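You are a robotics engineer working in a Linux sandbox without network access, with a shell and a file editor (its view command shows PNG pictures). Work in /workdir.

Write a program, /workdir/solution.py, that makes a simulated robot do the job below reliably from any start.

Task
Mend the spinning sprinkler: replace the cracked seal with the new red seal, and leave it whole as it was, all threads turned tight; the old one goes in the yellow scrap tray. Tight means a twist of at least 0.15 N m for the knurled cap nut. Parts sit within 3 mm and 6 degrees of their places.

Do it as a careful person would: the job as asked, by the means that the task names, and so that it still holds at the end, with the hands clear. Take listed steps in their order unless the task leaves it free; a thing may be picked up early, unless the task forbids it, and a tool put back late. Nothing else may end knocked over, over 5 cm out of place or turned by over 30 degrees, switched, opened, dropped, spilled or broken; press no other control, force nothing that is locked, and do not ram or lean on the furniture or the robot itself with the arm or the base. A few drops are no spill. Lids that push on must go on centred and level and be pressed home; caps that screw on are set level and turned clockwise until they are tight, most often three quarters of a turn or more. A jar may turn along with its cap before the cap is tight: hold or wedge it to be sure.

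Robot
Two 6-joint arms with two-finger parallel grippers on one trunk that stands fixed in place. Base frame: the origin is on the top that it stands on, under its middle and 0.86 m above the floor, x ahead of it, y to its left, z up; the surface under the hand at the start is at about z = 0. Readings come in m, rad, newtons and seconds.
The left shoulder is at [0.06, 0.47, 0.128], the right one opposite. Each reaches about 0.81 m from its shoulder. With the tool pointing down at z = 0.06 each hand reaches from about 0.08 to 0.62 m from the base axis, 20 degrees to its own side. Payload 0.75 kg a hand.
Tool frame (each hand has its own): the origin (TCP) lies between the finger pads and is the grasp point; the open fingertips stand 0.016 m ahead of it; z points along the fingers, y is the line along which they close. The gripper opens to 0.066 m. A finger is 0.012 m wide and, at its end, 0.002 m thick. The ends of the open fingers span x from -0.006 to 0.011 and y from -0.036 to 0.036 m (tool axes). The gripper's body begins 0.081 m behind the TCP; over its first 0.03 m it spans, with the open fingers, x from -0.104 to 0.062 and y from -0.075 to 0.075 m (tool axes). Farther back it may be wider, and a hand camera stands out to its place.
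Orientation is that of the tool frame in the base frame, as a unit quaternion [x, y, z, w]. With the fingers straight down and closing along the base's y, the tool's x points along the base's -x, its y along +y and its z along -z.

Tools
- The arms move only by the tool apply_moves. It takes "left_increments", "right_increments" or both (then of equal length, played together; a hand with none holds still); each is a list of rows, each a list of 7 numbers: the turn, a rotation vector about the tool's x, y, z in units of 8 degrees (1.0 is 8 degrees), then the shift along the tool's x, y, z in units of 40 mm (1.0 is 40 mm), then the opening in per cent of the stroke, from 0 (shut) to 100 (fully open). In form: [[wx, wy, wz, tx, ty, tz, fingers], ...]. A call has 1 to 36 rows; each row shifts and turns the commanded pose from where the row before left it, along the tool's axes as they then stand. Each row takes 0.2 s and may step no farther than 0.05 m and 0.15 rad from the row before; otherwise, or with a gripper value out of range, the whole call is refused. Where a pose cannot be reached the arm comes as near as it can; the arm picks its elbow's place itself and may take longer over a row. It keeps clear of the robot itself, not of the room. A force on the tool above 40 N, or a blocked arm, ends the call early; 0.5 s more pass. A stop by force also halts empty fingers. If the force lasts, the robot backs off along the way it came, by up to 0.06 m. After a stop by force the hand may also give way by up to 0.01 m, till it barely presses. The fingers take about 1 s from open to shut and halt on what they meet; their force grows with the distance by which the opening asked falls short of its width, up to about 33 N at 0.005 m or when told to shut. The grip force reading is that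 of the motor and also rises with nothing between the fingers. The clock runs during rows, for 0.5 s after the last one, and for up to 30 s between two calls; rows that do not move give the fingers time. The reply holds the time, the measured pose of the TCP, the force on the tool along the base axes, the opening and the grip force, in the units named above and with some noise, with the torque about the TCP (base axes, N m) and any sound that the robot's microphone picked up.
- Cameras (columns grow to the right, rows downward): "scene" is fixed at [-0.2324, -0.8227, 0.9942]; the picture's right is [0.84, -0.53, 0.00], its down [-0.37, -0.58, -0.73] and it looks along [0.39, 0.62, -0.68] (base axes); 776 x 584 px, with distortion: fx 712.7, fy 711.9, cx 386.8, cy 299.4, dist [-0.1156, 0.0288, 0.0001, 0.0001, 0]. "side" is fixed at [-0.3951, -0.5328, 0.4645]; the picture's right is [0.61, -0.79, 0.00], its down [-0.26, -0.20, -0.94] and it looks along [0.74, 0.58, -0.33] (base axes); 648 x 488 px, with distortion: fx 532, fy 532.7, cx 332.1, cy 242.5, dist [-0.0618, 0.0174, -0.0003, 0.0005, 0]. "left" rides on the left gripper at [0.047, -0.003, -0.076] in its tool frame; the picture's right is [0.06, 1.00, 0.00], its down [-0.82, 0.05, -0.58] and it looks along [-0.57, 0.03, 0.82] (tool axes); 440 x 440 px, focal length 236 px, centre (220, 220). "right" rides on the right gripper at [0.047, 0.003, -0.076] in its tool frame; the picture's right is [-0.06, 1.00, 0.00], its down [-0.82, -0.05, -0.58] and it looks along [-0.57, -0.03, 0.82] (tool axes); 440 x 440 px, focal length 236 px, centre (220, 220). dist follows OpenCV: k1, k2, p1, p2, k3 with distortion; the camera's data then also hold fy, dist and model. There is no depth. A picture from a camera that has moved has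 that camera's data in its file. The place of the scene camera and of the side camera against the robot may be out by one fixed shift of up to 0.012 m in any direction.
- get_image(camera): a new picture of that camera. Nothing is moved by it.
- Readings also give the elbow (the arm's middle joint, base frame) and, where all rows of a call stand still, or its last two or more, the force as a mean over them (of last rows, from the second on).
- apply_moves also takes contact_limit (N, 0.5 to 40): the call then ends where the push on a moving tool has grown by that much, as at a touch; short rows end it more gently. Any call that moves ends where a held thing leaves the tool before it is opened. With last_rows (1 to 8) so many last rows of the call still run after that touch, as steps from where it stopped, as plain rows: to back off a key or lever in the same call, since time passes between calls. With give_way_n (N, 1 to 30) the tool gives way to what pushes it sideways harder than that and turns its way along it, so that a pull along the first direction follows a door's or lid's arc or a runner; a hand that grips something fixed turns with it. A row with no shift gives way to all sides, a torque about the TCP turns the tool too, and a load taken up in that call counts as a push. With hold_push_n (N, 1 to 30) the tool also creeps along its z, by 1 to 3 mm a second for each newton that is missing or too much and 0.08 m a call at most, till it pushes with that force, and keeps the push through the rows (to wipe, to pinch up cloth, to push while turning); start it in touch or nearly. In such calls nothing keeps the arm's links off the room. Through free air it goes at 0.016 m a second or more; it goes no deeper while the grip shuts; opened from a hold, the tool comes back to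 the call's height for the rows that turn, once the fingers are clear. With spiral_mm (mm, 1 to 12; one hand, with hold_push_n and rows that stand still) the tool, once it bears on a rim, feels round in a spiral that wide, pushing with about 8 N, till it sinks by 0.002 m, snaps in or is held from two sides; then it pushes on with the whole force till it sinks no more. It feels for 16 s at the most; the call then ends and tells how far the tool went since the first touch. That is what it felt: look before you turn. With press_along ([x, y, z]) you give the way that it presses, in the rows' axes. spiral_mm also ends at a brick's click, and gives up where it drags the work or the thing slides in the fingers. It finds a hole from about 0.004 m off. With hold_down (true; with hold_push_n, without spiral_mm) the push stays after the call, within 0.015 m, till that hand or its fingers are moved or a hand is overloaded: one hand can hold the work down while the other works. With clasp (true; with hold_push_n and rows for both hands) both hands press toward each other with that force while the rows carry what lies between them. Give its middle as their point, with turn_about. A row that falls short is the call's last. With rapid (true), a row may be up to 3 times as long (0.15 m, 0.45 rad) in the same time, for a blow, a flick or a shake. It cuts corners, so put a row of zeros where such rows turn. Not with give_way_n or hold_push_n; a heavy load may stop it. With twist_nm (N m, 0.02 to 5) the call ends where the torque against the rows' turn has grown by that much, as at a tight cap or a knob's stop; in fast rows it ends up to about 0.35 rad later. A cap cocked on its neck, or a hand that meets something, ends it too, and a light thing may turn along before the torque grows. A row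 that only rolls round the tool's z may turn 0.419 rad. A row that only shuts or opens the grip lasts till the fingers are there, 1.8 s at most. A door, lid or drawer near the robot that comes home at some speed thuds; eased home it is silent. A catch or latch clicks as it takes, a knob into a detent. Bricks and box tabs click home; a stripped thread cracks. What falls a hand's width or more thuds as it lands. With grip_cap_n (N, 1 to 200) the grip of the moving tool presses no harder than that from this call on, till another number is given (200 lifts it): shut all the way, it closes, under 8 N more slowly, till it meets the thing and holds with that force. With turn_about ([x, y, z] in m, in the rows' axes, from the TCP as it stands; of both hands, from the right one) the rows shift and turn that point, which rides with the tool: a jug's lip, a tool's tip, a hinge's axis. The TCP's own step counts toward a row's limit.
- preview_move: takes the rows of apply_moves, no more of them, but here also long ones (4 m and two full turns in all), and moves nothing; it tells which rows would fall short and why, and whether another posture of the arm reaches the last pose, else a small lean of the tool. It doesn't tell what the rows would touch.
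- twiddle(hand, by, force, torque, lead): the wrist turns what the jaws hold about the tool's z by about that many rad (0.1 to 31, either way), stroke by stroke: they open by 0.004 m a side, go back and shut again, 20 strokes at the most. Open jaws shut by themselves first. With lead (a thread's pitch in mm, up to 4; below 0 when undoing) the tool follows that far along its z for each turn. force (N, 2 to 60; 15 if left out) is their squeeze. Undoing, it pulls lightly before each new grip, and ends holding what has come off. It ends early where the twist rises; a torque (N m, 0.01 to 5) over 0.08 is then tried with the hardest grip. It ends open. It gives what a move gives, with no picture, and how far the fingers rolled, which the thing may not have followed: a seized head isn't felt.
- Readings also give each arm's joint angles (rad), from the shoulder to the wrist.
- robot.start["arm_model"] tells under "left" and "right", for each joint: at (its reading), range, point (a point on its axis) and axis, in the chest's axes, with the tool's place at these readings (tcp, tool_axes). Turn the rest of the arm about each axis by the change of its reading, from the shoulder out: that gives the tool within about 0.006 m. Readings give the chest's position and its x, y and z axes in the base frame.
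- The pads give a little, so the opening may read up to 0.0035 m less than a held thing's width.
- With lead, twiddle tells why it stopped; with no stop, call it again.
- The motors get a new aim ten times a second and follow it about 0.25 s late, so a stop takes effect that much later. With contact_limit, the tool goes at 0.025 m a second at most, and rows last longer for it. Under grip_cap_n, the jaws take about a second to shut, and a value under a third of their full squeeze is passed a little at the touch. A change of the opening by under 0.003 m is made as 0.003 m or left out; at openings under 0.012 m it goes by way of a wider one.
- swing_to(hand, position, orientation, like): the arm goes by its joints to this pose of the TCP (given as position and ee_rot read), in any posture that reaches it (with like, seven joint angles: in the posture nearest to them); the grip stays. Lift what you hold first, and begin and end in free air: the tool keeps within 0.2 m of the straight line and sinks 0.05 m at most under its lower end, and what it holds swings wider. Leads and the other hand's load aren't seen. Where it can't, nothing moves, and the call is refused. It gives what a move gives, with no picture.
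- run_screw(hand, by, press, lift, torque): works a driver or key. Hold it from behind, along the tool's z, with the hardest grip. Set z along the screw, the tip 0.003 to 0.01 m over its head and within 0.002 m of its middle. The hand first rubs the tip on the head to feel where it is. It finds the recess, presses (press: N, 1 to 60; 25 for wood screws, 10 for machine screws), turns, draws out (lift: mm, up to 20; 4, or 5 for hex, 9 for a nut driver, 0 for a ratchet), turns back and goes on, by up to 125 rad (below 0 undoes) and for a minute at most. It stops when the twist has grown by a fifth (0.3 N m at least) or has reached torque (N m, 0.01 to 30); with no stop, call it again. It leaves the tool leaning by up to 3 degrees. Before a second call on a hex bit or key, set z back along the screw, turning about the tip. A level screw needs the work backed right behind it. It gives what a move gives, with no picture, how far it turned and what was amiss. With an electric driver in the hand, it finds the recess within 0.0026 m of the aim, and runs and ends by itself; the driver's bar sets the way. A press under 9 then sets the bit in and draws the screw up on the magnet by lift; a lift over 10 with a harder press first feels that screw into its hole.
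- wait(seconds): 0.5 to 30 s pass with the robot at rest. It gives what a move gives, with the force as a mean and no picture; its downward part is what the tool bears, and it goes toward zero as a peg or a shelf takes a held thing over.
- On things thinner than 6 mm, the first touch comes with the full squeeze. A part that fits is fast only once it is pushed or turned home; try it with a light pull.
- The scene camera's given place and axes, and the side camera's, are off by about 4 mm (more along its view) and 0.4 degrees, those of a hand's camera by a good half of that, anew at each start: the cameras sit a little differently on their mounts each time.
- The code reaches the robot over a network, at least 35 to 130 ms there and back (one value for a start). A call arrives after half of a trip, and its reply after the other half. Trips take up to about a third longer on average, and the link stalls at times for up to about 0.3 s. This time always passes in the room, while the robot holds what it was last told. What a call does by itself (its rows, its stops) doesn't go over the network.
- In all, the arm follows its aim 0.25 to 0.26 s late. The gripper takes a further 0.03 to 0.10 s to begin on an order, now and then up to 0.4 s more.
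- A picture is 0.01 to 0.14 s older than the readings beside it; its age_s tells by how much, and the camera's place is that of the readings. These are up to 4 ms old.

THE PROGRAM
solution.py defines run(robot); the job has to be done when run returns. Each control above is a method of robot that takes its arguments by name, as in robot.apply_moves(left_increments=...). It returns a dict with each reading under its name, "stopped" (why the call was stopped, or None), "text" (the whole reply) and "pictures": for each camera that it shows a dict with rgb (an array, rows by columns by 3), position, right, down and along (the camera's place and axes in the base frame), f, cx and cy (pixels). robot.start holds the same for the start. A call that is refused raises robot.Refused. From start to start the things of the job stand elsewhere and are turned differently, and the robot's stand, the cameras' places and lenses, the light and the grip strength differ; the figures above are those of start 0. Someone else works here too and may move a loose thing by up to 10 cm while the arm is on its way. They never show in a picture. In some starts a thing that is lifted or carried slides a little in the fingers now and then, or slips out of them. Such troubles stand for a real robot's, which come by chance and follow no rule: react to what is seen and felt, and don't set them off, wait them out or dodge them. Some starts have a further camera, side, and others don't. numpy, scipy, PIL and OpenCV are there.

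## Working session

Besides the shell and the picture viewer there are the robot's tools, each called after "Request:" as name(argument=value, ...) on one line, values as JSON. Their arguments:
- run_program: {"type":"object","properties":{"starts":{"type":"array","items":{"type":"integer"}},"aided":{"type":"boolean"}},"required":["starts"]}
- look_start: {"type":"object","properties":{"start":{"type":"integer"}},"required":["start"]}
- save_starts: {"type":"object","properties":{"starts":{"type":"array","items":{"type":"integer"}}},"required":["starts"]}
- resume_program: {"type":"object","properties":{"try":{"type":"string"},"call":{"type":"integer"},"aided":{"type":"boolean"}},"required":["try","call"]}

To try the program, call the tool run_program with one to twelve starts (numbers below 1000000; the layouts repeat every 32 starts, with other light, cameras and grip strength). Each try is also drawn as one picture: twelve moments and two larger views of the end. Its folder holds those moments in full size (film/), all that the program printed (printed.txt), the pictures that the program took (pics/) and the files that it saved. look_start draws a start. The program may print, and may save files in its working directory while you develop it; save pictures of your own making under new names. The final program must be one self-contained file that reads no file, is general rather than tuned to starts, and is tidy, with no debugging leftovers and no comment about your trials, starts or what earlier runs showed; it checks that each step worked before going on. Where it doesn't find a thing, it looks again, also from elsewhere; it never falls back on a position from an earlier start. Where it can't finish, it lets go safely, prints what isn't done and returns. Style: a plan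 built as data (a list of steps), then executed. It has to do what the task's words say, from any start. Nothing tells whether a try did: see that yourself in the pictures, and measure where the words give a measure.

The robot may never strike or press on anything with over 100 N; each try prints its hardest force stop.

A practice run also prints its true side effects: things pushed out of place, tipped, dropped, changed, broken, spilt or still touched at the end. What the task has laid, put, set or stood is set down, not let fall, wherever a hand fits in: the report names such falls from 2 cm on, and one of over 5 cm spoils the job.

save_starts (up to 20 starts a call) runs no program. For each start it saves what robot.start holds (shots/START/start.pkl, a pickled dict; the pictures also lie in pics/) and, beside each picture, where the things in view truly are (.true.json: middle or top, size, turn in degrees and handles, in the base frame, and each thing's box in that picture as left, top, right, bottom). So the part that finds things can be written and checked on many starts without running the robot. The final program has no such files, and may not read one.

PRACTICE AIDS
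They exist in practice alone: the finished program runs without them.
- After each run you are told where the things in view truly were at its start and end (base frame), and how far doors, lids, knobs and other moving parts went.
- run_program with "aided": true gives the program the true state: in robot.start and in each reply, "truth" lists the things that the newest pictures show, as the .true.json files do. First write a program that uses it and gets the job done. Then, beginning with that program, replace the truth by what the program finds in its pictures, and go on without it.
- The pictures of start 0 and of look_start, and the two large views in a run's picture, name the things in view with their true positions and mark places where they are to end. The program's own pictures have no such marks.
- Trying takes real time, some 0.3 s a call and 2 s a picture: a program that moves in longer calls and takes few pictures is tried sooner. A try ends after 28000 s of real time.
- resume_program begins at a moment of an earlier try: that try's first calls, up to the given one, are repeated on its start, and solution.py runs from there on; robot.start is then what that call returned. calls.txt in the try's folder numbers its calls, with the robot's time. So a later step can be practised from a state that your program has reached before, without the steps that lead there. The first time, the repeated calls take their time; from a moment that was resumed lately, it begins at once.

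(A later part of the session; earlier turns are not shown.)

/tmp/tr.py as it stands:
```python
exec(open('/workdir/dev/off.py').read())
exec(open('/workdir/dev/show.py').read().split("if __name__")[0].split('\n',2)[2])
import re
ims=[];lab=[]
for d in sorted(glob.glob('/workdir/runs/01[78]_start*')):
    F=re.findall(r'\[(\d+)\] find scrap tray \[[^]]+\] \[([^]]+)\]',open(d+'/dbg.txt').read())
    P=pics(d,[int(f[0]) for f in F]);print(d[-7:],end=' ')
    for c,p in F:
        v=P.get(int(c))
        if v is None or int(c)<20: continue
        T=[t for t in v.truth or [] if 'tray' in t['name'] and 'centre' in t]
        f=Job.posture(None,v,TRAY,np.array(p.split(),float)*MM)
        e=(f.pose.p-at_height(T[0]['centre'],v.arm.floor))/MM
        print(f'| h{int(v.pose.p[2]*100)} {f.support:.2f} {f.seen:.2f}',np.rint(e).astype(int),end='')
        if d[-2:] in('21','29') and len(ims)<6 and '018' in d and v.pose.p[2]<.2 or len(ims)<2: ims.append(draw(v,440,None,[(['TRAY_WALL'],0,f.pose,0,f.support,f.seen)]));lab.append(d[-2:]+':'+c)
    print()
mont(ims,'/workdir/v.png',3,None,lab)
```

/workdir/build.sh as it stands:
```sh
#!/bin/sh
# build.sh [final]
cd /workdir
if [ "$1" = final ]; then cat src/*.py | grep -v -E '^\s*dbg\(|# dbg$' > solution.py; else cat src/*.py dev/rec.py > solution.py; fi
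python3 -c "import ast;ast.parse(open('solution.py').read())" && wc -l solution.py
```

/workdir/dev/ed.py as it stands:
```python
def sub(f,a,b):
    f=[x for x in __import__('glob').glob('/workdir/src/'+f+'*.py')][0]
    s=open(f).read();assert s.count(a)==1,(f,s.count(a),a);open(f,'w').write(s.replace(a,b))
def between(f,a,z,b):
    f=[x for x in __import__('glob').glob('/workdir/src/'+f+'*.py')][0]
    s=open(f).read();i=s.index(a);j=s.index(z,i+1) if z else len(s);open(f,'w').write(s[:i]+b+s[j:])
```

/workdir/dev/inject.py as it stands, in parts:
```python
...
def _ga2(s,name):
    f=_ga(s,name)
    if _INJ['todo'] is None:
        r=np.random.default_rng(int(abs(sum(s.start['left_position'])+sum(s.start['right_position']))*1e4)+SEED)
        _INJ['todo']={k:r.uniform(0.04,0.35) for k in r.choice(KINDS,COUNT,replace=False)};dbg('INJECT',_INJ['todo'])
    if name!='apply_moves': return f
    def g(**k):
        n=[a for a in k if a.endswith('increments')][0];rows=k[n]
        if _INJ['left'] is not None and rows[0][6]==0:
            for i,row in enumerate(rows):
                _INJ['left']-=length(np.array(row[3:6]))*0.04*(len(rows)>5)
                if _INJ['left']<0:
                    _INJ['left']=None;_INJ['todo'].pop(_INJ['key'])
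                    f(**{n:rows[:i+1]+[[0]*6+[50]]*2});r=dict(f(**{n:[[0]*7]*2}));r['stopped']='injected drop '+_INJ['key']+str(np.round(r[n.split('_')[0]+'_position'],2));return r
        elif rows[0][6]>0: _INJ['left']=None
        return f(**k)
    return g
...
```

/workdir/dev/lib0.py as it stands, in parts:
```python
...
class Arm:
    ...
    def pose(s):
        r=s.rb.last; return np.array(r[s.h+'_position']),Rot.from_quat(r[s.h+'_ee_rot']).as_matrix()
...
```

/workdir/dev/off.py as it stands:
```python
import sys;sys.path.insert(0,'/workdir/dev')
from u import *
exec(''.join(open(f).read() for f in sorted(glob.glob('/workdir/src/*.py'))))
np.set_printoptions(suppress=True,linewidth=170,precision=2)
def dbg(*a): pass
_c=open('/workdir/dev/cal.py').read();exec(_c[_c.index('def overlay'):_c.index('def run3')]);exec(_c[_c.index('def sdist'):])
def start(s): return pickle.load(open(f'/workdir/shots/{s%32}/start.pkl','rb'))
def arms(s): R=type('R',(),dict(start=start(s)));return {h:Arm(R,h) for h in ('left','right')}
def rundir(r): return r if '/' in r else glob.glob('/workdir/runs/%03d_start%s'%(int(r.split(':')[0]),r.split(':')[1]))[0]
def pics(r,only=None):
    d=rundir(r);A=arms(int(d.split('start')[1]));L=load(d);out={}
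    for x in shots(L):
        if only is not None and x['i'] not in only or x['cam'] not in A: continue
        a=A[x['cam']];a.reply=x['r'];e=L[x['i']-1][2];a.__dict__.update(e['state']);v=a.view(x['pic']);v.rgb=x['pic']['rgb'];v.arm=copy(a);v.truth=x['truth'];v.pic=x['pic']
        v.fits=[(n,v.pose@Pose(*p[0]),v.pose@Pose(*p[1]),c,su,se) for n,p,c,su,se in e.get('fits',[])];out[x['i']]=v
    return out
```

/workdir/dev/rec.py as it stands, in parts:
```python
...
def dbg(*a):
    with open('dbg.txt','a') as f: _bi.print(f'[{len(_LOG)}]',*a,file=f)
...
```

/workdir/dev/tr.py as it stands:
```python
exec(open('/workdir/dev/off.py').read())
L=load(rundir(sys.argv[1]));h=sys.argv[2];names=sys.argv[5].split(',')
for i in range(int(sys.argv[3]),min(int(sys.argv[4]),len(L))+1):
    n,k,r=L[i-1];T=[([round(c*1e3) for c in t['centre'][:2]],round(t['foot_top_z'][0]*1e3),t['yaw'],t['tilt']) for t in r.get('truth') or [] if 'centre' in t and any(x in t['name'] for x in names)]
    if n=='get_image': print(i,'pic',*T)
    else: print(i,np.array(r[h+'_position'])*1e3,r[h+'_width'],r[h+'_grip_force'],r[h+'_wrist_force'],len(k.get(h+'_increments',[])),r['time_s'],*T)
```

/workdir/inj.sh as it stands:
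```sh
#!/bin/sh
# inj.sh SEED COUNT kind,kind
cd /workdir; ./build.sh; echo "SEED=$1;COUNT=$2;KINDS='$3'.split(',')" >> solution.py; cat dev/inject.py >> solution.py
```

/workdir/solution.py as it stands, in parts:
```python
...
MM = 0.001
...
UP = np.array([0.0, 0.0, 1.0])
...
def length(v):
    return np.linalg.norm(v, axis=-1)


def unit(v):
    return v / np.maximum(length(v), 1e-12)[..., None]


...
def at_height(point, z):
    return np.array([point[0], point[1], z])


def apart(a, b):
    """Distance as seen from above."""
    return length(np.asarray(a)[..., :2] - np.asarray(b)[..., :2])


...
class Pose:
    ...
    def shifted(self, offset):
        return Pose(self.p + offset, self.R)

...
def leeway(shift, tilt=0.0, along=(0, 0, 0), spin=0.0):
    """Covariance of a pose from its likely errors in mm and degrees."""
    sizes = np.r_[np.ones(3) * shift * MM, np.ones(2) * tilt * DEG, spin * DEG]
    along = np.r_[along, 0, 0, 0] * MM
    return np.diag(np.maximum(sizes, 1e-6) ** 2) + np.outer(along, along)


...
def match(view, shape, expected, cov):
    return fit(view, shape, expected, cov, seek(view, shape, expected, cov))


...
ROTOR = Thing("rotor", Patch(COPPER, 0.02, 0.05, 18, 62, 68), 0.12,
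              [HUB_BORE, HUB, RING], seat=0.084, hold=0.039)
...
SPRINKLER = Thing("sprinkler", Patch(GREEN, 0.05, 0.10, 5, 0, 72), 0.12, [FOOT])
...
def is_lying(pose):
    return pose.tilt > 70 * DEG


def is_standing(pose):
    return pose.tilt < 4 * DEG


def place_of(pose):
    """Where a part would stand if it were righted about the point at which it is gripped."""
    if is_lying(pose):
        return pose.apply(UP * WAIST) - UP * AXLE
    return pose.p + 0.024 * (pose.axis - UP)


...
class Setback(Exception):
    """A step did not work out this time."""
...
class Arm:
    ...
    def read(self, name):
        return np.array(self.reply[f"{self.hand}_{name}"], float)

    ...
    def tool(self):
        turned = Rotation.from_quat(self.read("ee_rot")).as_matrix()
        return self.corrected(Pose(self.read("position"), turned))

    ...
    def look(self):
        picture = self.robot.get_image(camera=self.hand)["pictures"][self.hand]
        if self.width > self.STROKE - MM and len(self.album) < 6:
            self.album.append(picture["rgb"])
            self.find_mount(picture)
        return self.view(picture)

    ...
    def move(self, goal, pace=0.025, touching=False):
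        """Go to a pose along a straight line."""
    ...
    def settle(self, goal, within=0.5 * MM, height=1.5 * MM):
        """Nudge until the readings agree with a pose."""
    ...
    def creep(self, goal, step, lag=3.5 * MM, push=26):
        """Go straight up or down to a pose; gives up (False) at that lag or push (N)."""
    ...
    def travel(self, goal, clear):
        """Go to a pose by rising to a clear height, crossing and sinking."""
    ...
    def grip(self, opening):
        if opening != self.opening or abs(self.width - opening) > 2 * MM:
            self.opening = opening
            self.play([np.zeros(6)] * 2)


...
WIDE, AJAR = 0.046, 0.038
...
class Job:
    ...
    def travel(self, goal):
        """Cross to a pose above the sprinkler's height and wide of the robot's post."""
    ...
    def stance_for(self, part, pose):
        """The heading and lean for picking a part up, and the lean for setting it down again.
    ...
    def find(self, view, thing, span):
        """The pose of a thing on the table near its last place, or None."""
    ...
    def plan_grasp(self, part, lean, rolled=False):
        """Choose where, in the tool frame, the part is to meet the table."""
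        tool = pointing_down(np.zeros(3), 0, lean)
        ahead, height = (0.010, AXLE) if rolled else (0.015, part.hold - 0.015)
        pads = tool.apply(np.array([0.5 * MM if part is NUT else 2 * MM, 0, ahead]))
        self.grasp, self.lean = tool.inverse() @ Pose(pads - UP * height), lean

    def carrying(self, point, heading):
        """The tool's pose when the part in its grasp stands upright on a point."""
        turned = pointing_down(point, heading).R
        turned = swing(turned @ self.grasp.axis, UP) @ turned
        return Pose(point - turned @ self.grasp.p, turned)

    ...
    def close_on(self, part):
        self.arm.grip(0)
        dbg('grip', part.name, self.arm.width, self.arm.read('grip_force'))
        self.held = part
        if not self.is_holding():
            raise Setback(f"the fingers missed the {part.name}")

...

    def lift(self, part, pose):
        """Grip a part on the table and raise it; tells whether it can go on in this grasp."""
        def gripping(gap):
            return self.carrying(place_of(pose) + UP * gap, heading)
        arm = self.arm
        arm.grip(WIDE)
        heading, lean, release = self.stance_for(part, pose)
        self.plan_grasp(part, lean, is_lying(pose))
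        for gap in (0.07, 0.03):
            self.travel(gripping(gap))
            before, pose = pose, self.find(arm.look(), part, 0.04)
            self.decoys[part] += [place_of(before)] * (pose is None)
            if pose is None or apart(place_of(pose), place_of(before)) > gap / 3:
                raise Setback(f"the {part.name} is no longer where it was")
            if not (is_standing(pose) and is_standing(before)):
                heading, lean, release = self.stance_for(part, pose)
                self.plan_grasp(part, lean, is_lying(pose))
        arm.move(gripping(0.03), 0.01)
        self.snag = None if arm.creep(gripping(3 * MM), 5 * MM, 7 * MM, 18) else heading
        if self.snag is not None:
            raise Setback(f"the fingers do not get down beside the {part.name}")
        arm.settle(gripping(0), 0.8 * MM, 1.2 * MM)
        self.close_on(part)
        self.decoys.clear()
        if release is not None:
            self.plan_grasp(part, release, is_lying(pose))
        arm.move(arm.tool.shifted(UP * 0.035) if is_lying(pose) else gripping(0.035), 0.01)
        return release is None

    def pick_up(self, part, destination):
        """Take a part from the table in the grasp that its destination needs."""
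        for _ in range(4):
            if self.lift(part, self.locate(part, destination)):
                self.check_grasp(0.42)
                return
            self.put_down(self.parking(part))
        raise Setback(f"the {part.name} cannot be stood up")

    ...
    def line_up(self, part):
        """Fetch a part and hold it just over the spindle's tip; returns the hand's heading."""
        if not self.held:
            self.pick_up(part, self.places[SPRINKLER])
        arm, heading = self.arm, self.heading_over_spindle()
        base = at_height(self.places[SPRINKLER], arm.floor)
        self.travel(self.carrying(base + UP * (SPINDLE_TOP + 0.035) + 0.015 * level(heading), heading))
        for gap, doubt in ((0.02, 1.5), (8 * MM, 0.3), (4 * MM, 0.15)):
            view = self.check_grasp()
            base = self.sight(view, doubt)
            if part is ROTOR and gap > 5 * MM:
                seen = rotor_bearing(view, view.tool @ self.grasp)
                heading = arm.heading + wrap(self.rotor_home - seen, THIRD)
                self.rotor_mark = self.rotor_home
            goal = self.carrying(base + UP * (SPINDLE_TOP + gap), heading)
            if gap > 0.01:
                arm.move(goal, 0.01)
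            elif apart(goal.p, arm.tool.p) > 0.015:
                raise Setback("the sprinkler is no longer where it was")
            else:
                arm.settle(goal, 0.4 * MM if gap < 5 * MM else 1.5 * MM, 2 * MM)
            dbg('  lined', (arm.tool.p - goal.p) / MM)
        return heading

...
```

```bash
cd /workdir && cat > dev/d.sh <<'E'
#!/bin/sh
# d.sh RUN START fromPattern count
d=$(printf "runs/%03d_start%s" $1 $2)
grep -v "stops so far\|creep\|free\|stroke\|lined\|parking\|candidate\|  rub\|cracks" $d/dbg.txt | awk "/$3/{f=1} f" | sed 's/; the commanded pose.*//' | cut -c1-160 | head -$4
E
chmod +x dev/d.sh; dev/d.sh 23 12 injected 22; echo; dev/d.sh 23 18 injected 62
```

```text
[100] >> lift off the rotor and set it aside: the right arm was stopped: injected drop rotor-off[ 0.2  -0.1   0.24]
[100] ===== lift off the rotor and set it aside 166.2
[107] TRUE sprfoo 222 -88 0 -83 0 | sprrot 197 -162 -46 -72 41 | crasea 217 -89 70 -83 2 | scrtra 221 -295 0 -93 0 |
[107] sight right [215.54 -85.32   1.69] [-0. -0.] [0.8 1. ]
[107] on spindle rotor [ -0.55  -1.09 -16.82] [0.15 0.9 ]
[110] find rotor [0.89] [ 203.68 -146.16   29.09] [ -4.71 -37.25]
[112] find rotor [0.9] [ 206.26 -146.76   27.89] [ -4.58 -36.85]
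[113] stance [-162.76  -40.4     0.  ] 0.061
[116] find rotor [0.9] [ 203.28 -149.34   26.94] [ -3.42 -36.62]
[116] stance [-161.28  -39.94    0.  ] 0.061
[118] find rotor [0.45] None None
[118] >> lift off the rotor and set it aside: the rotor is no longer where it was
[118] ===== lift off the rotor and set it aside 197.1
[124] find rotor [0.9] [ 206.38 -146.65   27.84] [ -4.64 -36.77]
[125] stance [-162.85  -40.31    0.  ] 0.061
[128] find rotor [0.45] None None
[128] >> lift off the rotor and set it aside: the rotor is no longer where it was
[128] ===== lift off the rotor and set it aside 225.5
[134] find rotor [0.9] [ 206.11 -146.72   27.83] [ -4.6 -36.9]
[135] stance [-162.8   -40.47    0.  ] 0.061
[137] find rotor [0.92] [ 203.3  -149.38   27.52] [ -3.41 -36.7 ]
[137] stance [-161.25  -40.04    0.  ] 0.061

[120] >> lift off the rotor and set it aside: the right arm was stopped: injected drop rotor-off[ 0.18 -0.08  0.24]
[120] ===== lift off the rotor and set it aside 209.5
[127] TRUE sprrot 130 -82 -35 -106 40 | crasea 157 -36 70 -105 2 | scrtra 88 -241 0 -89 0 |
[127] sight right [155.43 -39.59   3.04] [-0. -0.] [0.81 1.  ]
[127] on spindle rotor [ 0.4  -0.94 -5.31] [0.17 0.86]
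[130] find rotor [0.89] [140.14 -79.17  30.97] [-16.76 -32.25]
[131] stance [-195.84  -39.37    0.  ] 0.035
[134] find rotor [0.84] [148.04 -82.15  27.37] [-19.01 -31.38]
[134] stance [-198.39  -39.81    0.  ] 0.034
[136] find rotor [0.78] [149.54 -81.97  26.94] [-19.65 -31.37]
[136] stance [-199.03  -40.24    0.  ] 0.033
[146] grip rotor 0.0254 32.7
[147] stance [0. 0.] 0.05
[148] TEXT ['stopped in row 6 (right hand): the held thing left the tool
[148] >> lift off the rotor and set it aside: the right arm was stopped: stopped in row 6 (right hand): the held thing left the tool
[148] ===== lift off the rotor and set it aside 264.1
[155] TRUE sprrot 136 -84 -6 -111 17 | crasea 158 -36 70 -111 0 |
[155] sight right [155.43 -39.24   3.55] [-0. -0.] [0.79 1.  ]
[155] on spindle rotor [-0.02 -0.88 -5.17] [0.2  0.84]
[158] find rotor [0.86] [143.54 -87.86  27.65] [ -8.39 -14.07]
[159] stance [-18.44  16.61   0.  ] 0.011
[162] find rotor [0.82] [145.83 -88.63  24.68] [ -9.43 -13.64]
[162] stance [-21.95  16.82   0.  ] 0.014
[164] find rotor [0.85] [146.53 -88.9   24.2 ] [ -9.78 -13.59]
[164] stance [-22.9   16.99   0.  ] 0.012
[173] grip rotor 0.0255 33.4
[174] stance [0. 0.] 0.05
[190] TRUE sprfoo 162 -56 0 -98 0 | sprrot 316 -323 0 -149 0 | crasea 155 -60 129 -124 40 |
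[190] find rotor [0.81] [ 315.67 -328.53    3.94] [0.45 0.1 ]
[190] ===== put the cracked seal in the scrap tray 336.3
[193] sight right [150.2  -66.62   2.37] [-0.99 -1.7 ] [0.68 0.89]
[195] sight right [153.07 -63.83   1.23] [0.44 0.24] [0.59 0.88]
[198] grip cracked seal 0.0129 32.8
[198] >> put the cracked seal in the scrap tray: the fingers missed the cracked seal
[198] ===== put the cracked seal in the scrap tray 349.8
[206] TRUE crasea 155 -59 130 -120 37 |
[206] sight right [151.9  -65.76   1.44] [-0.  0.] [0.88 1.  ]
[206] on spindle cracked seal [-0.16  0.12 26.18] [0.14 0.81]
[209] find cracked seal [0.45] None None
[212] find cracked seal [0.6] None None
[214] find cracked seal [0.6] None None
[216] find cracked seal [0.65] [26.98  3.74  2.46] [-57.21  -3.11]
[218] find cracked seal [0.45] None None
[221] find cracked seal [0.6] None None
[223] find cracked seal [0.6] None None
[225] find cracked seal [0.61] [ 233.15 -216.48    1.43] [-33.95  46.16]
[227] find cracked seal [0.45] None None
[230] find cracked seal [0.6] None None
[232] find cracked seal [0.6] None None
[234] find cracked seal [0.6] None None
[237] find cracked seal [0.6] None None
[241] find cracked seal [0.75] [377.98  32.67  -0.81] [ -3.57 -57.18]
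[245] find cracked seal [0.56] [386.32  57.61   0.21] [0.01 0.01]
[249] find scrap tray [0.95] [  79.96 -247.88    0.92] [0.13 0.21]
[251] find cracked seal [0.48] [384.12  36.29   1.1 ] [-0.02 -0.01]
[252] stance [60. 12. nan] 0.01
[254] find cracked seal [0.45] None None
[254] >> put the cracked seal in the scrap tray: the cracked seal is no longer where it was
[254] ===== put the cracked seal in the scrap tray 469.3
[261] find cracked seal [0.45] None None
[264] find cracked seal [0.65] [ 212.21 -248.3    -0.58] [-0.29 57.3 ]
[268] find cracked seal [0.45] None None
```

```bash
cd /workdir && cat > /tmp/e.py <<'E'
exec(open('/workdir/dev/ed.py').read())
between('e','    def lift(self, part, pose):','    def pick_up','''    def look_closer(self, part, before, within):
        """Measure a part's pose again on the way down to it."""
        view = self.arm.look()
        if not is_standing(before):
            found = match(view, part.shape, before, leeway(5, 3))
            if found.support > 0.65:
                return found.pose
        pose = self.find(view, part, 0.04)
        if pose is None:
            self.decoys[part].append(place_of(before))
        if pose is None or apart(place_of(pose), place_of(before)) > within:
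            raise Setback(f"the {part.name} is no longer where it was")
        return pose

    def lift(self, part, pose):
        """Grip a part on the table and raise it; tells whether it can go on in this grasp."""
        def gripping(gap):
            return self.carrying(place_of(pose) + UP * gap, heading)
        arm = self.arm
        arm.grip(WIDE)
        heading, lean, release = self.stance_for(part, pose)
        self.plan_grasp(part, lean, is_lying(pose))
        for gap in (0.07, 0.03):
            self.travel(gripping(gap))
            before, pose = pose, self.look_closer(part, pose, gap / 3)
            if not (is_standing(pose) and is_standing(before)):
                heading, lean, release = self.stance_for(part, pose)
                self.plan_grasp(part, lean, is_lying(pose))
        arm.move(gripping(0.03), 0.01)
        self.snag = None if arm.creep(gripping(3 * MM), 5 * MM, 7 * MM, 18) else heading
        if self.snag is not None:
            raise Setback(f"the fingers do not get down beside the {part.name}")
        arm.settle(gripping(0), 0.8 * MM, 1.2 * MM)
        self.close_on(part)
        self.decoys.clear()
        if release is not None:
            self.plan_grasp(part, release, is_lying(pose))
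        raised = arm.tool.shifted(UP * 0.035) if is_lying(pose) else gripping(0.03)
        offset = at_height(place_of(pose) - self.places[SPRINKLER], 0)
        if part is ROTOR and length(offset) < 0.065:
            raised = raised.shifted(0.04 * unit(offset) - offset)  # Its ring has to clear the stem.
        arm.move(raised, 0.01)
        return release is None

''')
sub('e','raised = arm.tool.shifted','goal = arm.tool.shifted')
sub('e','raised = raised.shifted','goal = goal.shifted')
sub('e','arm.move(raised,','arm.move(goal,')
E
python3 /tmp/e.py; ./inj.sh 2 1 "rotor-off" && sed -i 's/r.uniform(0.04,0.35)/r.uniform(0.07,0.15)/' solution.py
```

```text
1652 solution.py
```

Request:
run_program(starts=[12,18], aided=true)

```text
start 12: the program ran to its end; ended at 646 s after 452 calls; force stops 0; side effects: none; picture: runs/024_start12/film.png
truly, at the start (base frame, m): sprinkler foot middle [0.223, -0.088, 0.073], turned -83.0 degrees; red seal middle [0.134, 0.077, 0.011], turned -89.0 degrees; sprinkler rotor middle [0.209, -0.088, 0.125], turned -83.0 degrees; knurled cap nut middle [0.217, -0.089, 0.149], turned -83.0 degrees; cracked seal middle [0.217, -0.089, 0.077], turned -83.0 degrees; yellow scrap tray top [0.218, -0.272, 0.004], turned -84.0 degrees; sprinkler leaflet middle [0.454, -0.372, 0.133], turned -84.0 degrees; yellow scrap tray middle [0.218, -0.272, 0.014], turned -84.0 degrees
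truly, at the end (base frame, m): sprinkler foot middle [0.222, -0.088, 0.073], turned -82.0 degrees; red seal middle [0.216, -0.089, 0.077], turned -104.0 degrees; sprinkler rotor middle [0.208, -0.088, 0.125], turned -82.0 degrees; knurled cap nut middle [0.216, -0.089, 0.149], turned -153.0 degrees; cracked seal middle [0.219, -0.274, 0.011], turned -98.0 degrees; yellow scrap tray top [0.219, -0.271, 0.004], turned -84.0 degrees; sprinkler leaflet middle [0.454, -0.372, 0.133], turned -84.0 degrees; yellow scrap tray middle [0.219, -0.271, 0.014], turned -84.0 degrees
lift off the rotor and set it aside: the right arm was stopped: injected drop rotor-off[ 0.19 -0.1   0.24]
The sprinkler is mended.

start 18: the program ran to its end; ended at 758 s after 482 calls; force stops 0; side effects: none; picture: runs/024_start18/film.png
truly, at the start (base frame, m): sprinkler foot middle [0.163, -0.037, 0.073], turned -103.0 degrees; red seal middle [0.245, 0.141, 0.011], turned -60.0 degrees; sprinkler rotor middle [0.15, -0.032, 0.125], turned -103.0 degrees; knurled cap nut middle [0.157, -0.035, 0.149], turned -103.0 degrees; cracked seal middle [0.157, -0.035, 0.077], turned -103.0 degrees; yellow scrap tray top [0.107, -0.227, 0.004], turned -93.0 degrees; yellow scrap tray middle [0.107, -0.227, 0.014], turned -93.0 degrees; sprinkler leaflet middle [0.546, -0.148, 0.133], turned -87.0 degrees
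truly, at the end (base frame, m): sprinkler foot middle [0.161, -0.035, 0.073], turned -105.0 degrees; red seal middle [0.156, -0.033, 0.077], turned -82.0 degrees; sprinkler rotor middle [0.149, -0.029, 0.125], turned -105.0 degrees; knurled cap nut middle [0.156, -0.033, 0.149], turned 74.0 degrees; cracked seal middle [0.106, -0.221, 0.011], turned -75.0 degrees; yellow scrap tray top [0.107, -0.227, 0.004], turned -93.0 degrees; yellow scrap tray middle [0.107, -0.227, 0.014], turned -93.0 degrees; spares dish middle [0.245, 0.141, 0.004], turned -60.0 degrees; sprinkler leaflet middle [0.546, -0.148, 0.133], turned -87.0 degrees
lift off the rotor and set it aside: the right arm was stopped: stopped in row 10 (right hand): the held thing left the tool; the commanded pose is now the measured one
lift off the rotor and set it aside: the right arm was stopped: injected drop rotor-off[ 0.18 -0.08  0.24]
The sprinkler is mended.
```

```bash
cd /workdir && rm -rf src_024 && cp -r src src_024 && ./build.sh && dev/d.sh 24 12 injected 16; dev/d.sh 24 18 injected 16; grep -c INJECT solution.py
```

```text
1652 solution.py
[109] >> lift off the rotor and set it aside: the right arm was stopped: injected drop rotor-off[ 0.19 -0.1   0.24]
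[109] ===== lift off the rotor and set it aside 173.9
[116] TRUE sprrot 100 -103 -11 -72 7 |
[116] sight right [215.89 -84.92   1.04] [-0. -0.] [0.91 1.  ]
[116] on spindle rotor [ -0.22  -0.42 -20.37] [0.19 0.92]
[119] find rotor [0.89] [109.3  -94.9    3.99] [-6.83 -1.54]
[121] find rotor [0.83] [107.81 -96.87   4.35] [-6.31 -1.6 ]
[122] stance [-248.52   -6.53    0.  ] 0.012
[125] stance [-243.52   -6.78    0.  ] 0.018
[127] stance [-244.76   -6.49    0.  ] 0.018
[136] grip rotor 0.0255 33.3
[137] stance [10.  0.] 0.04
[157] TRUE sprrot -7 -216 0 -153 0 |
[157] find rotor [0.9] [  -7.82 -218.82    3.24] [-0.02  0.31]
[157] ===== put the cracked seal in the scrap tray 239.9
[160] sight right [215.99 -85.26   1.14] [0.02 0.02] [0.79 0.89]
[141] >> lift off the rotor and set it aside: the right arm was stopped: injected drop rotor-off[ 0.18 -0.08  0.24]
[141] ===== lift off the rotor and set it aside 234.8
[148] TRUE sprrot 180 -76 -41 -98 41 | crasea 157 -36 70 -106 0 |
[148] sight right [155.59 -39.77   3.28] [-0. -0.] [0.78 1.  ]
[148] on spindle rotor [ -0.92   1.32 -46.43] [0.21 0.97]
[151] find rotor [0.82] [174.01 -75.01  32.47] [ 32.8  -16.55]
[152] stance [-100.64  -39.88    0.  ] 0.024
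[155] stance [-102.31  -40.54    0.  ] 0.031
[157] stance [-102.5   -40.54    0.  ] 0.032
[166] grip rotor 0.0253 33.6
[167] stance [0. 0.] 0.05
[187] TRUE sprrot 316 -324 0 -36 0 | crasea 157 -35 70 -103 0 |
[187] find rotor [0.78] [ 318.73 -317.55    3.88] [ 0.06 -0.11]
[187] ===== put the cracked seal in the scrap tray 304.4
[190] sight right [155.22 -39.89   2.99] [-0.11 -0.11] [0.79 0.9 ]
[193] sight right [155.5  -38.82   2.  ] [-0.01  0.16] [0.84 0.88]
0
```

```bash
cd /workdir && ./inj.sh 3 2 "red seal-on,cracked seal-off,rotor-on,cap nut-on" && sed -i 's/r.uniform(0.04,0.35)/r.uniform(0.07,0.22)/' solution.py
```

```text
1652 solution.py
```

Request:
run_program(starts=[10,14,19,22,23,24], aided=true)

```text
start 10: the program ran to its end; ended at 717 s after 498 calls; force stops 0; side effects: none; picture: runs/025_start10/film.png
truly, at the start (base frame, m): sprinkler foot middle [0.158, -0.092, 0.073], turned -93.0 degrees; red seal middle [0.24, 0.083, 0.011], turned -57.0 degrees; sprinkler rotor middle [0.145, -0.089, 0.125], turned -93.0 degrees; knurled cap nut middle [0.152, -0.091, 0.149], turned -93.0 degrees; cracked seal middle [0.152, -0.091, 0.077], turned -93.0 degrees; yellow scrap tray top [0.222, -0.27, 0.004], turned -111.0 degrees; sprinkler leaflet middle [0.61, -0.227, 0.133], turned -96.0 degrees; yellow scrap tray middle [0.222, -0.27, 0.014], turned -111.0 degrees
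truly, at the end (base frame, m): sprinkler foot middle [0.156, -0.092, 0.073], turned -91.0 degrees; red seal middle [0.151, -0.092, 0.077], turned -66.0 degrees; sprinkler rotor middle [0.143, -0.09, 0.125], turned -93.0 degrees; knurled cap nut middle [0.151, -0.092, 0.149], turned 64.0 degrees; cracked seal middle [0.22, -0.27, 0.011], turned -97.0 degrees; yellow scrap tray top [0.223, -0.268, 0.004], turned -111.0 degrees; yellow scrap tray middle [0.223, -0.268, 0.014], turned -111.0 degrees; spares dish middle [0.24, 0.083, 0.004], turned -57.0 degrees; sprinkler leaflet middle [0.61, -0.227, 0.133], turned -96.0 degrees
put the cracked seal in the scrap tray: the right arm was stopped: injected drop cracked seal-off[ 0.15 -0.08  0.17]
fit the red seal: the left arm was stopped: injected drop red seal-on[0.25 0.11 0.12]
screw the cap nut tight: the fingers missed the cap nut
The sprinkler is mended.

start 14: the program ran to its end; ended at 807 s after 427 calls; force stops 0; side effects: sp worn was dropped, not set down; picture: runs/025_start14/film.png
truly, at the start (base frame, m): sprinkler foot middle [0.282, -0.01, 0.073], turned -89.0 degrees; red seal middle [0.208, 0.142, 0.011], turned -62.0 degrees; sprinkler rotor middle [0.269, -0.009, 0.125], turned -89.0 degrees; knurled cap nut middle [0.277, -0.01, 0.149], turned -89.0 degrees; cracked seal middle [0.277, -0.01, 0.077], turned -89.0 degrees; yellow scrap tray top [0.224, -0.254, 0.004], turned -112.0 degrees; yellow scrap tray middle [0.224, -0.254, 0.014], turned -112.0 degrees; spares dish middle [0.208, 0.142, 0.004], turned -62.0 degrees; sprinkler leaflet middle [0.608, -0.211, 0.133], turned -96.0 degrees
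truly, at the end (base frame, m): sprinkler foot middle [0.282, -0.01, 0.073], turned -89.0 degrees; red seal middle [0.208, 0.142, 0.011], turned -62.0 degrees; sprinkler rotor middle [0.34, -0.442, 0.041], turned -149.0 degrees; knurled cap nut middle [0.064, -0.219, 0.013], turned -165.0 degrees; cracked seal middle [0.258, -0.098, 0.007], turned 52.0 degrees; yellow scrap tray top [0.224, -0.254, 0.004], turned -112.0 degrees; yellow scrap tray middle [0.224, -0.254, 0.014], turned -112.0 degrees; spares dish middle [0.208, 0.142, 0.004], turned -62.0 degrees; sprinkler leaflet middle [0.608, -0.211, 0.133], turned -96.0 degrees
put the cracked seal in the scrap tray: the right arm was stopped: injected drop cracked seal-off[ 0.26 -0.06  0.24]
put the cracked seal in the scrap tray: the cracked seal cannot be made out
put the cracked seal in the scrap tray: the cracked seal is no longer where it was
put the cracked seal in the scrap tray: the cracked seal cannot be made out
put the cracked seal in the scrap tray: the cracked seal is no longer where it was
put the cracked seal in the scrap tray: the cracked seal is no longer where it was
Not done: put the cracked seal in the scrap tray; have the cap nut ready; fit the red seal; put the rotor back; turn the rotor as it was; screw the cap nut tight; look the sprinkler over

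start 19: the program ran to its end; ended at 1652 s after 892 calls; force stops 0; side effects: none; picture: runs/025_start19/film.png
truly, at the start (base frame, m): sprinkler foot middle [0.33, -0.047, 0.073], turned -65.0 degrees; red seal middle [0.056, 0.13, 0.011], turned -86.0 degrees; sprinkler rotor middle [0.317, -0.052, 0.125], turned -65.0 degrees; knurled cap nut middle [0.325, -0.05, 0.149], turned -65.0 degrees; cracked seal middle [0.325, -0.05, 0.077], turned -65.0 degrees; yellow scrap tray top [0.074, -0.121, 0.004], turned -95.0 degrees; yellow scrap tray middle [0.074, -0.121, 0.014], turned -95.0 degrees; spares dish middle [0.056, 0.13, 0.004], turned -86.0 degrees; sprinkler leaflet middle [0.596, -0.165, 0.133], turned -79.0 degrees
truly, at the end (base frame, m): sprinkler foot middle [0.331, -0.047, 0.073], turned -71.0 degrees; red seal middle [0.326, -0.049, 0.077], turned -58.0 degrees; sprinkler rotor middle [0.318, -0.049, 0.125], turned -74.0 degrees; knurled cap nut middle [0.326, -0.049, 0.149], turned -140.0 degrees; cracked seal middle [0.078, -0.117, 0.011], turned -167.0 degrees; yellow scrap tray top [0.074, -0.121, 0.004], turned -95.0 degrees; yellow scrap tray middle [0.074, -0.121, 0.014], turned -95.0 degrees
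fit the red seal: the left arm was stopped: injected drop red seal-on[0.06 0.14 0.1 ]
put the rotor back: the right arm was stopped: injected drop rotor-on[ 0.33 -0.28  0.24]
screw the cap nut tight: the cap nut cannot be made out
screw the cap nut tight: the cap nut is no longer where it was
screw the cap nut tight: the cap nut cannot be made out
screw the cap nut tight: the cap nut is nowhere to be seen
The sprinkler is mended.

start 22: the program ran to its end; ended at 730 s after 517 calls; force stops 0; side effects: none; picture: runs/025_start22/film.png
truly, at the start (base frame, m): sprinkler foot middle [0.17, -0.038, 0.073], turned -83.0 degrees; red seal middle [0.163, 0.143, 0.011], turned -77.0 degrees; sprinkler rotor middle [0.157, -0.038, 0.125], turned -83.0 degrees; knurled cap nut middle [0.165, -0.038, 0.149], turned -83.0 degrees; cracked seal middle [0.165, -0.038, 0.077], turned -83.0 degrees; yellow scrap tray top [0.193, -0.274, 0.004], turned -118.0 degrees; spares dish middle [0.163, 0.143, 0.004], turned -77.0 degrees; yellow scrap tray middle [0.193, -0.274, 0.014], turned -118.0 degrees; sprinkler leaflet middle [0.576, -0.27, 0.133], turned -112.0 degrees
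truly, at the end (base frame, m): sprinkler foot middle [0.169, -0.037, 0.073], turned -85.0 degrees; red seal middle [0.164, -0.037, 0.077], turned -62.0 degrees; sprinkler rotor middle [0.156, -0.036, 0.125], turned -85.0 degrees; knurled cap nut middle [0.164, -0.037, 0.149], turned 130.0 degrees; cracked seal middle [0.193, -0.277, 0.011], turned -100.0 degrees; yellow scrap tray top [0.193, -0.273, 0.004], turned -118.0 degrees; yellow scrap tray middle [0.193, -0.273, 0.014], turned -118.0 degrees; sprinkler leaflet middle [0.576, -0.27, 0.133], turned -112.0 degrees; spares dish middle [0.163, 0.143, 0.004], turned -77.0 degrees
fit the red seal: the left arm was stopped: injected drop red seal-on[0.17 0.15 0.16]
put the rotor back: the right arm was stopped: injected drop rotor-on[-0.02 -0.22  0.17]
The sprinkler is mended.

start 23: the program ran to its end; ended at 1141 s after 758 calls; force stops 0; side effects: none; picture: runs/025_start23/film.png
truly, at the start (base frame, m): sprinkler foot middle [0.183, -0.044, 0.073], turned -110.0 degrees; red seal middle [0.144, 0.14, 0.011], turned -62.0 degrees; sprinkler rotor middle [0.171, -0.038, 0.125], turned -110.0 degrees; knurled cap nut middle [0.178, -0.043, 0.149], turned -110.0 degrees; cracked seal middle [0.178, -0.043, 0.077], turned -110.0 degrees; yellow scrap tray top [0.218, -0.258, 0.004], turned -45.0 degrees; sprinkler leaflet middle [0.495, -0.252, 0.133], turned -78.0 degrees; spares dish middle [0.144, 0.14, 0.004], turned -62.0 degrees; yellow scrap tray middle [0.218, -0.258, 0.014], turned -45.0 degrees
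truly, at the end (base frame, m): sprinkler foot middle [0.183, -0.044, 0.073], turned -110.0 degrees; red seal middle [0.178, -0.042, 0.077], turned -73.0 degrees; sprinkler rotor middle [0.171, -0.038, 0.125], turned -109.0 degrees; knurled cap nut middle [0.178, -0.042, 0.149], turned -25.0 degrees; cracked seal middle [0.217, -0.255, 0.011], turned -47.0 degrees; yellow scrap tray top [0.218, -0.258, 0.004], turned -45.0 degrees; yellow scrap tray middle [0.218, -0.258, 0.014], turned -45.0 degrees; sprinkler leaflet middle [0.495, -0.252, 0.133], turned -78.0 degrees; spares dish middle [0.145, 0.14, 0.004], turned -62.0 degrees
put the cracked seal in the scrap tray: the right arm was stopped: injected drop cracked seal-off[ 0.18 -0.14  0.24]
put the cracked seal in the scrap tray: the cracked seal is no longer where it was
fit the red seal: the left arm was stopped: injected drop red seal-on[0.15 0.15 0.17]
screw the cap nut tight: the fingers missed the cap nut
screw the cap nut tight: the left arm was stopped: stopped in row 4 (left hand): the held thing left the tool; the commanded pose is now the measured one
The sprinkler is mended.

start 24: the program ran to its end; ended at 752 s after 512 calls; force stops 0; side effects: none; picture: runs/025_start24/film.png
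truly, at the start (base frame, m): sprinkler foot middle [0.188, 0.1, 0.073], turned 89.0 degrees; red seal middle [0.107, -0.105, 0.011], turned 110.0 degrees; sprinkler rotor middle [0.202, 0.099, 0.125], turned 89.0 degrees; knurled cap nut middle [0.194, 0.1, 0.149], turned 89.0 degrees; cracked seal middle [0.194, 0.1, 0.077], turned 89.0 degrees; yellow scrap tray top [0.058, 0.282, 0.004], turned 73.0 degrees; yellow scrap tray middle [0.058, 0.282, 0.014], turned 73.0 degrees
truly, at the end (base frame, m): sprinkler foot middle [0.188, 0.1, 0.073], turned 89.0 degrees; red seal middle [0.193, 0.1, 0.077], turned -137.0 degrees; sprinkler rotor middle [0.201, 0.099, 0.125], turned 90.0 degrees; knurled cap nut middle [0.193, 0.1, 0.149], turned 6.0 degrees; cracked seal middle [0.058, 0.282, 0.011], turned 71.0 degrees; yellow scrap tray top [0.058, 0.281, 0.004], turned 73.0 degrees; yellow scrap tray middle [0.058, 0.281, 0.014], turned 73.0 degrees; spares dish middle [0.109, -0.105, 0.004], turned 110.0 degrees
fit the red seal: the left arm was stopped: injected drop red seal-on[ 0.11 -0.11  0.2 ]
put the rotor back: the rotor sits askew in the fingers
put the rotor back: the left arm was stopped: injected drop rotor-on[0.32 0.35 0.21]
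The sprinkler is mended.
```

```bash
cd /workdir && dev/d.sh 25 10 "===== screw the" 14; echo; dev/d.sh 25 23 "===== screw the" 34; echo; dev/d.sh 25 19 "===== screw the" 400 | grep -v "None None" | head -12; grep -o "capnut[^|]*" runs/025_start19/dbg.txt | sed -n '8,16p'; echo;  dev/d.sh 25 24 "===== put the rotor" 14; grep -o "crasea[^|]*" runs/025_start14/dbg.txt | tail -2
```

```text
[355] ===== screw the cap nut tight 489.1
[358] find cap nut [1.] [ -47.29 -239.43    3.66] [-0.03  0.01]
[359] stance [-122.    0.   nan] 0.035
[362] find cap nut [0.84] [ -47.11 -237.81    0.4 ] [-0.16 -0.07]
[364] find cap nut [0.83] [ -48.56 -238.95    2.44] [ 0.12 -0.15]
[374] grip cap nut 0.0 23.3
[374] >> screw the cap nut tight: the fingers missed the cap nut
[374] ===== screw the cap nut tight 516.8
[383] TRUE capnut 17 -290 0 126 0 |
[383] sight right [148.41 -82.08   2.09] [-0. -0.] [0.7 1. ]
[383] on spindle cap nut [0. 0. 5.] [0. 0.]
[386] find cap nut [0.96] [  11.86 -273.23    2.3 ] [-0.02 -0.06]
[388] find cap nut [0.88] [  11.05 -277.04    1.  ] [-0.01 -0.05]
[389] stance [32.  0. nan] 0.03

[400] ===== screw the cap nut tight 570.0
[403] find cap nut [0.96] [ 309.98 -374.02    2.5 ] [ 0.02 -0.02]
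[404] stance [80.  0. nan] 0.04
[407] find cap nut [0.92] [ 310.58 -377.49    8.  ] [0.05 0.09]
[409] find cap nut [0.95] [ 311.1  -378.8     6.48] [ 0.04 -0.  ]
[423] grip cap nut 0.0262 33.1
[425] TRUE capnut 309 -378 30 -178 0 |
[425] held cap nut [ 0.11  0.33 22.47] [0. 0.] [0.82 0.75]
[429] TRUE capnut 177 -25 180 170 1 |
[429] held cap nut [-0.25  0.15 23.78] [0. 0.] [0.82 0.76]
[429] sight right [176.2  -46.67   1.37] [0.   0.03] [0.74 0.73]
[431] TRUE capnut 178 -40 163 170 1 |
[431] held cap nut [-0.47  0.2  23.74] [0. 0.] [0.79 0.76]
[431] sight right [176.69 -46.59   0.99] [0.03 0.04] [0.72 0.61]
[433] TRUE capnut 178 -42 152 170 0 |
[433] held cap nut [-0.44  0.26 24.11] [0. 0.] [0.67 0.77]
[433] sight right [176.86 -46.48   1.24] [0.03 0.02] [0.76 0.59]
[438] nut rests 150.45904051566873
[439] TRUE capnut 179 -38 149 170 0 |
[444] TEXT ['heard: thud']
[446] TRUE capnut 385 183 -8 -177 148 |
[446] sight right [177.14 -45.68   1.04] [-0.12  0.22] [0.8  0.85]
[446] on spindle cap nut [ 0. -0.  9.] [0.   0.66]
[450] grip cap nut 0.0 25.1
[450] >> screw the cap nut tight: the fingers missed the cap nut
[450] ===== screw the cap nut tight 639.0
[458] sight right [176.54 -45.49   2.78] [ 0. -0.] [0.72 1.  ]
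[458] on spindle cap nut [0. 0. 5.] [0. 0.]
[461] find cap nut [0.64] [136.5   81.76   3.42] [  2.9  -57.22]
[466] find cap nut [0.45] None None
[469] find cap nut [0.6] None None
[471] find cap nut [0.95] [382.41 173.12   2.84] [-3.74 57.17]
[473] find cap nut [0.98] [382.56 184.12   8.05] [16.8  23.47]
[474] stance [ 95.98 -25.    40.  ] 0.163

[366] ===== screw the cap nut tight 543.6
[374] find cap nut [0.62] [452.81  88.25   2.32] [32.5  -2.98]
[404] find cap nut [0.83] [ 125.78 -148.6    -3.87] [56.53 -9.34]
[406] find cap nut [0.55] [128.26 -67.75  -4.54] [56.74 -7.97]
[415] find cap nut [0.67] [ 129.62 -157.25   -2.92] [-0.03 -0.02]
[420] find cap nut [0.6] [352.38  39.4   -4.79] [50.22 27.58]
[422] find cap nut [0.62] [369.64 155.22   3.48] [-30.12 -17.  ]
[422] >> screw the cap nut tight: the cap nut cannot be made out
[422] ===== screw the cap nut tight 676.6
[455] find cap nut [0.61] [ 45.36 -51.08   3.21] [ 19.66 -24.35]
[474] find cap nut [0.91] [ -26.95 -224.7    -2.72] [-0.04 -0.01]
[493] find cap nut [0.63] [ -26.76 -224.1    -3.29] [-0.02 -0.05]
capnut 324 -52 164 13 1 
capnut -32 -236 0 179 0 
capnut -33 -238 28 179 1 
capnut 332 -35 180 -131 2 
capnut 326 -49 164 -131 2 
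capnut 327 -49 154 -132 2 
capnut 325 -50 144 -136 0 
capnut 325 -50 144 137 0 
capnut 325 -50 143 -175 0 

[282] ===== put the rotor back 417.1
[286] find rotor [0.65] [321.35 348.82   1.08] [-0.09 -0.49]
[287] stance [-4.  0. nan] 0.098
[290] find rotor [0.67] [321.27 349.09   0.03] [ 0.16 -0.05]
[292] find rotor [0.66] [320.72 348.54  -1.14] [0.58 0.46]
[306] grip rotor 0.0254 32.7
[308] TRUE sprrot 321 352 2 133 0 |
[308] held rotor [ 1.67  0.54 39.57] [ 0.08 -0.48] [0.17 0.64]
[308] >> put the rotor back: the rotor sits askew in the fingers
[308] ===== put the rotor back 448.6
[310] TEXT ['heard: thud']
[311] >> put the rotor back: the left arm was stopped: injected drop rotor-on[0.32 0.35 0.21]
[311] ===== put the rotor back 453.6
[319] TRUE sprrot 320 350 0 131 0 |
crasea 277 -11 159 -89 1 
crasea 258 -98 0 52 180 
```

```bash
cd /workdir && python3 dev/tr.py 25:23 right 430 446 nut; grep "^\[43[0-9]\]" runs/025_start23/dbg.txt | grep "lined\|creep"; awk '/===== screw the/{f=1} f' runs/025_start19/dbg.txt | head -8 | cut -c1-150; grep "^\[47[4-6]\]" runs/025_start19/dbg.txt | cut -c1-150;  dev/d.sh 25 14 injected 8; python3 dev/show.py 25:19:370,371,372,476 440 - raw
```

```text
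430 [176.1 -46.4 189.2] 0.0262 33.0 [5.1, 16.7, 4.0] 4 613.9 ([178, -40], 163, 170.0, 1)
431 pic ([178, -40], 163, 170.0, 1)
432 [176.6 -48.5 178.4] 0.0262 32.5 [4.4, 16.2, 1.8] 4 615.6 ([178, -42], 152, 170.0, 0)
433 pic ([178, -42], 152, 170.0, 0)
434 [177.7 -47.3 176.2] 0.0262 33.1 [-2.4, -11.6, -3.3] 4 617.4 ([179, -41], 150, 170.0, 0)
435 [177.9 -46.5 175. ] 0.0262 32.6 [-3.7, -13.1, -5.7] 2 618.4 ([179, -40], 149, 170.0, 0)
436 [176.8 -47.  175.9] 0.0262 33.0 [-1.6, -9.8, -2.4] 2 619.3 ([178, -41], 149, 170.0, 1)
437 [177.2 -45.2 176.1] 0.0262 32.5 [4.1, 11.5, 0.9] 5 621.0 ([179, -39], 149, 170.0, 1)
438 [177.5 -44.5 175.8] 0.0262 32.7 [3.4, 12.2, 3.2] 3 622.1 ([179, -38], 149, 170.0, 0)
439 pic ([179, -38], 149, 170.0, 0)
440 [177.2 -45.  174.5] 0.0262 33.2 [3.8, 14.4, 1.2] 6 624.0 ([179, -39], 148, 141.0, 1)
441 [177.2 -45.7 173.9] 0.0262 33.0 [5.0, 14.6, 2.8] 6 625.9 ([180, -40], 147, 113.0, 1)
442 [177.  -46.1 174. ] 0.0262 33.4 [1.5, 7.7, -2.6] 6 627.6 ([180, -41], 147, 84.0, 1)
443 [176.9 -46.1 174.2] 0.0262 33.2 [2.2, 4.0, -2.6] 2 628.6 ([180, -41], 147, 84.0, 1)
444 [176.3 -46.  174.7] 0.0381 0.2 [3.0, 9.3, 0.5] 2 629.9 ([375, 179], -3, 119.0, 109)
445 [176.4 -46.1 175.7] 0.0381 0.1 [2.9, 9.1, -0.3] 12 632.9 ([385, 183], -8, -177.0, 148)
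446 pic ([385, 183], -8, -177.0, 148)
[430]   lined [-0.25  0.52 -1.95]
[432]   lined [-0.3  -1.44 -0.33]
[436]   lined [-0.32 -0.09  0.56]
[437]    creep [0.08 1.71 2.02] 176.1 [ 4.1 11.5  0.9] [-0.35  0.11  0.01]
[438]    creep [0.38 2.41 3.54] 175.8 [ 3.4 12.2  3.2] [-0.35  0.12 -0.02]
[366] ===== screw the cap nut tight 543.6
[369]   candidate [134.47 -64.36] [0.33 1.  ] [0.1  0.25] 0
[369]   candidate [ 125.72 -164.11] [0.36 1.  ] [0.09 0.22] 0
[369]   candidate [  31.22 -151.86] [0.37 1.  ] [0.08 0.27] 0
[369]   candidate [ 53.97 -55.61] [0.19 0.73] [0.1  0.26] 0
[369]   candidate [  -5.53 -232.36] [0.17 0.79] [0.06 0.15] 0
[369]   candidate [  34.72 -102.86] [0.14 0.92] [0.09 0.27] 0
[369]   candidate [ 139.72 -241.11] [0.03 1.  ] [0.07 0.1 ] 0
[474]   candidate [ 46.86 -54.83] [0.26 1.  ] [0.11 0.24] 0
[474]   candidate [  29.36 -156.33] [0.33 1.  ] [0.06 0.21] 0
[474]   candidate [ 118.61 -165.08] [0.21 0.77] [0.09 0.25] 0
[474]   candidate [ -24.89 -222.83] [0.91 1.  ] [0.03 0.14] 0
[474] find cap nut [0.91] [ -26.95 -224.7    -2.72] [-0.04 -0.01]
[476]   candidate [  34.8 -154.2] [0.35 1.  ] [0.07 0.2 ] 0
[476]   candidate [ 38.3 -91.2] [0.07 0.67] [0.08 0.21] 0
[476]   candidate [  38.3 -112.2] [0.27 0.68] [0.08 0.21] 0
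[476]   candidate [-113.95 -248.7 ] [0.27 1.  ] [0.03 0.1 ] 0
[476]   candidate [  36.55 -126.2 ] [0.21 0.86] [0.08 0.21] 0
[476]   candidate [-45.7  -92.95] [0. 1.] [0.08 0.09] 0
[476]   candidate [ -50.95 -306.45] [0.13 1.  ] [0.06 0.1 ] 0
[476]   candidate [ -31.7  -204.95] [0.33 1.  ] [0.05 0.11] 0
[476] find cap nut [0.45] None None
[158] >> put the cracked seal in the scrap tray: the right arm was stopped: injected drop cracked seal-off[ 0.26 -0.06  0.24]
[158] ===== put the cracked seal in the scrap tray 255.2
[165] TRUE crasea 258 -98 0 52 180 |
[165] sight right [277.34 -14.22   4.18] [0. 0.] [0.96 1.  ]
[165] on spindle cracked seal [-0.22 -0.14 -2.65] [0.24 0.83]
[168] find cracked seal [0.45] None None
[171] find cracked seal [0.6] None None
[173] find cracked seal [0.65] [395.9   25.14   3.43] [ 0. -0.]Traceback (most recent call last):
  File "/workdir/dev/show.py", line 20, in <module>
    for c in cs: ims.append(draw(P[c],size,box,[] if len(sys.argv)>4 else None));lab.append(f'{r}:{c}')
                                 ~^^^
KeyError: 370
```

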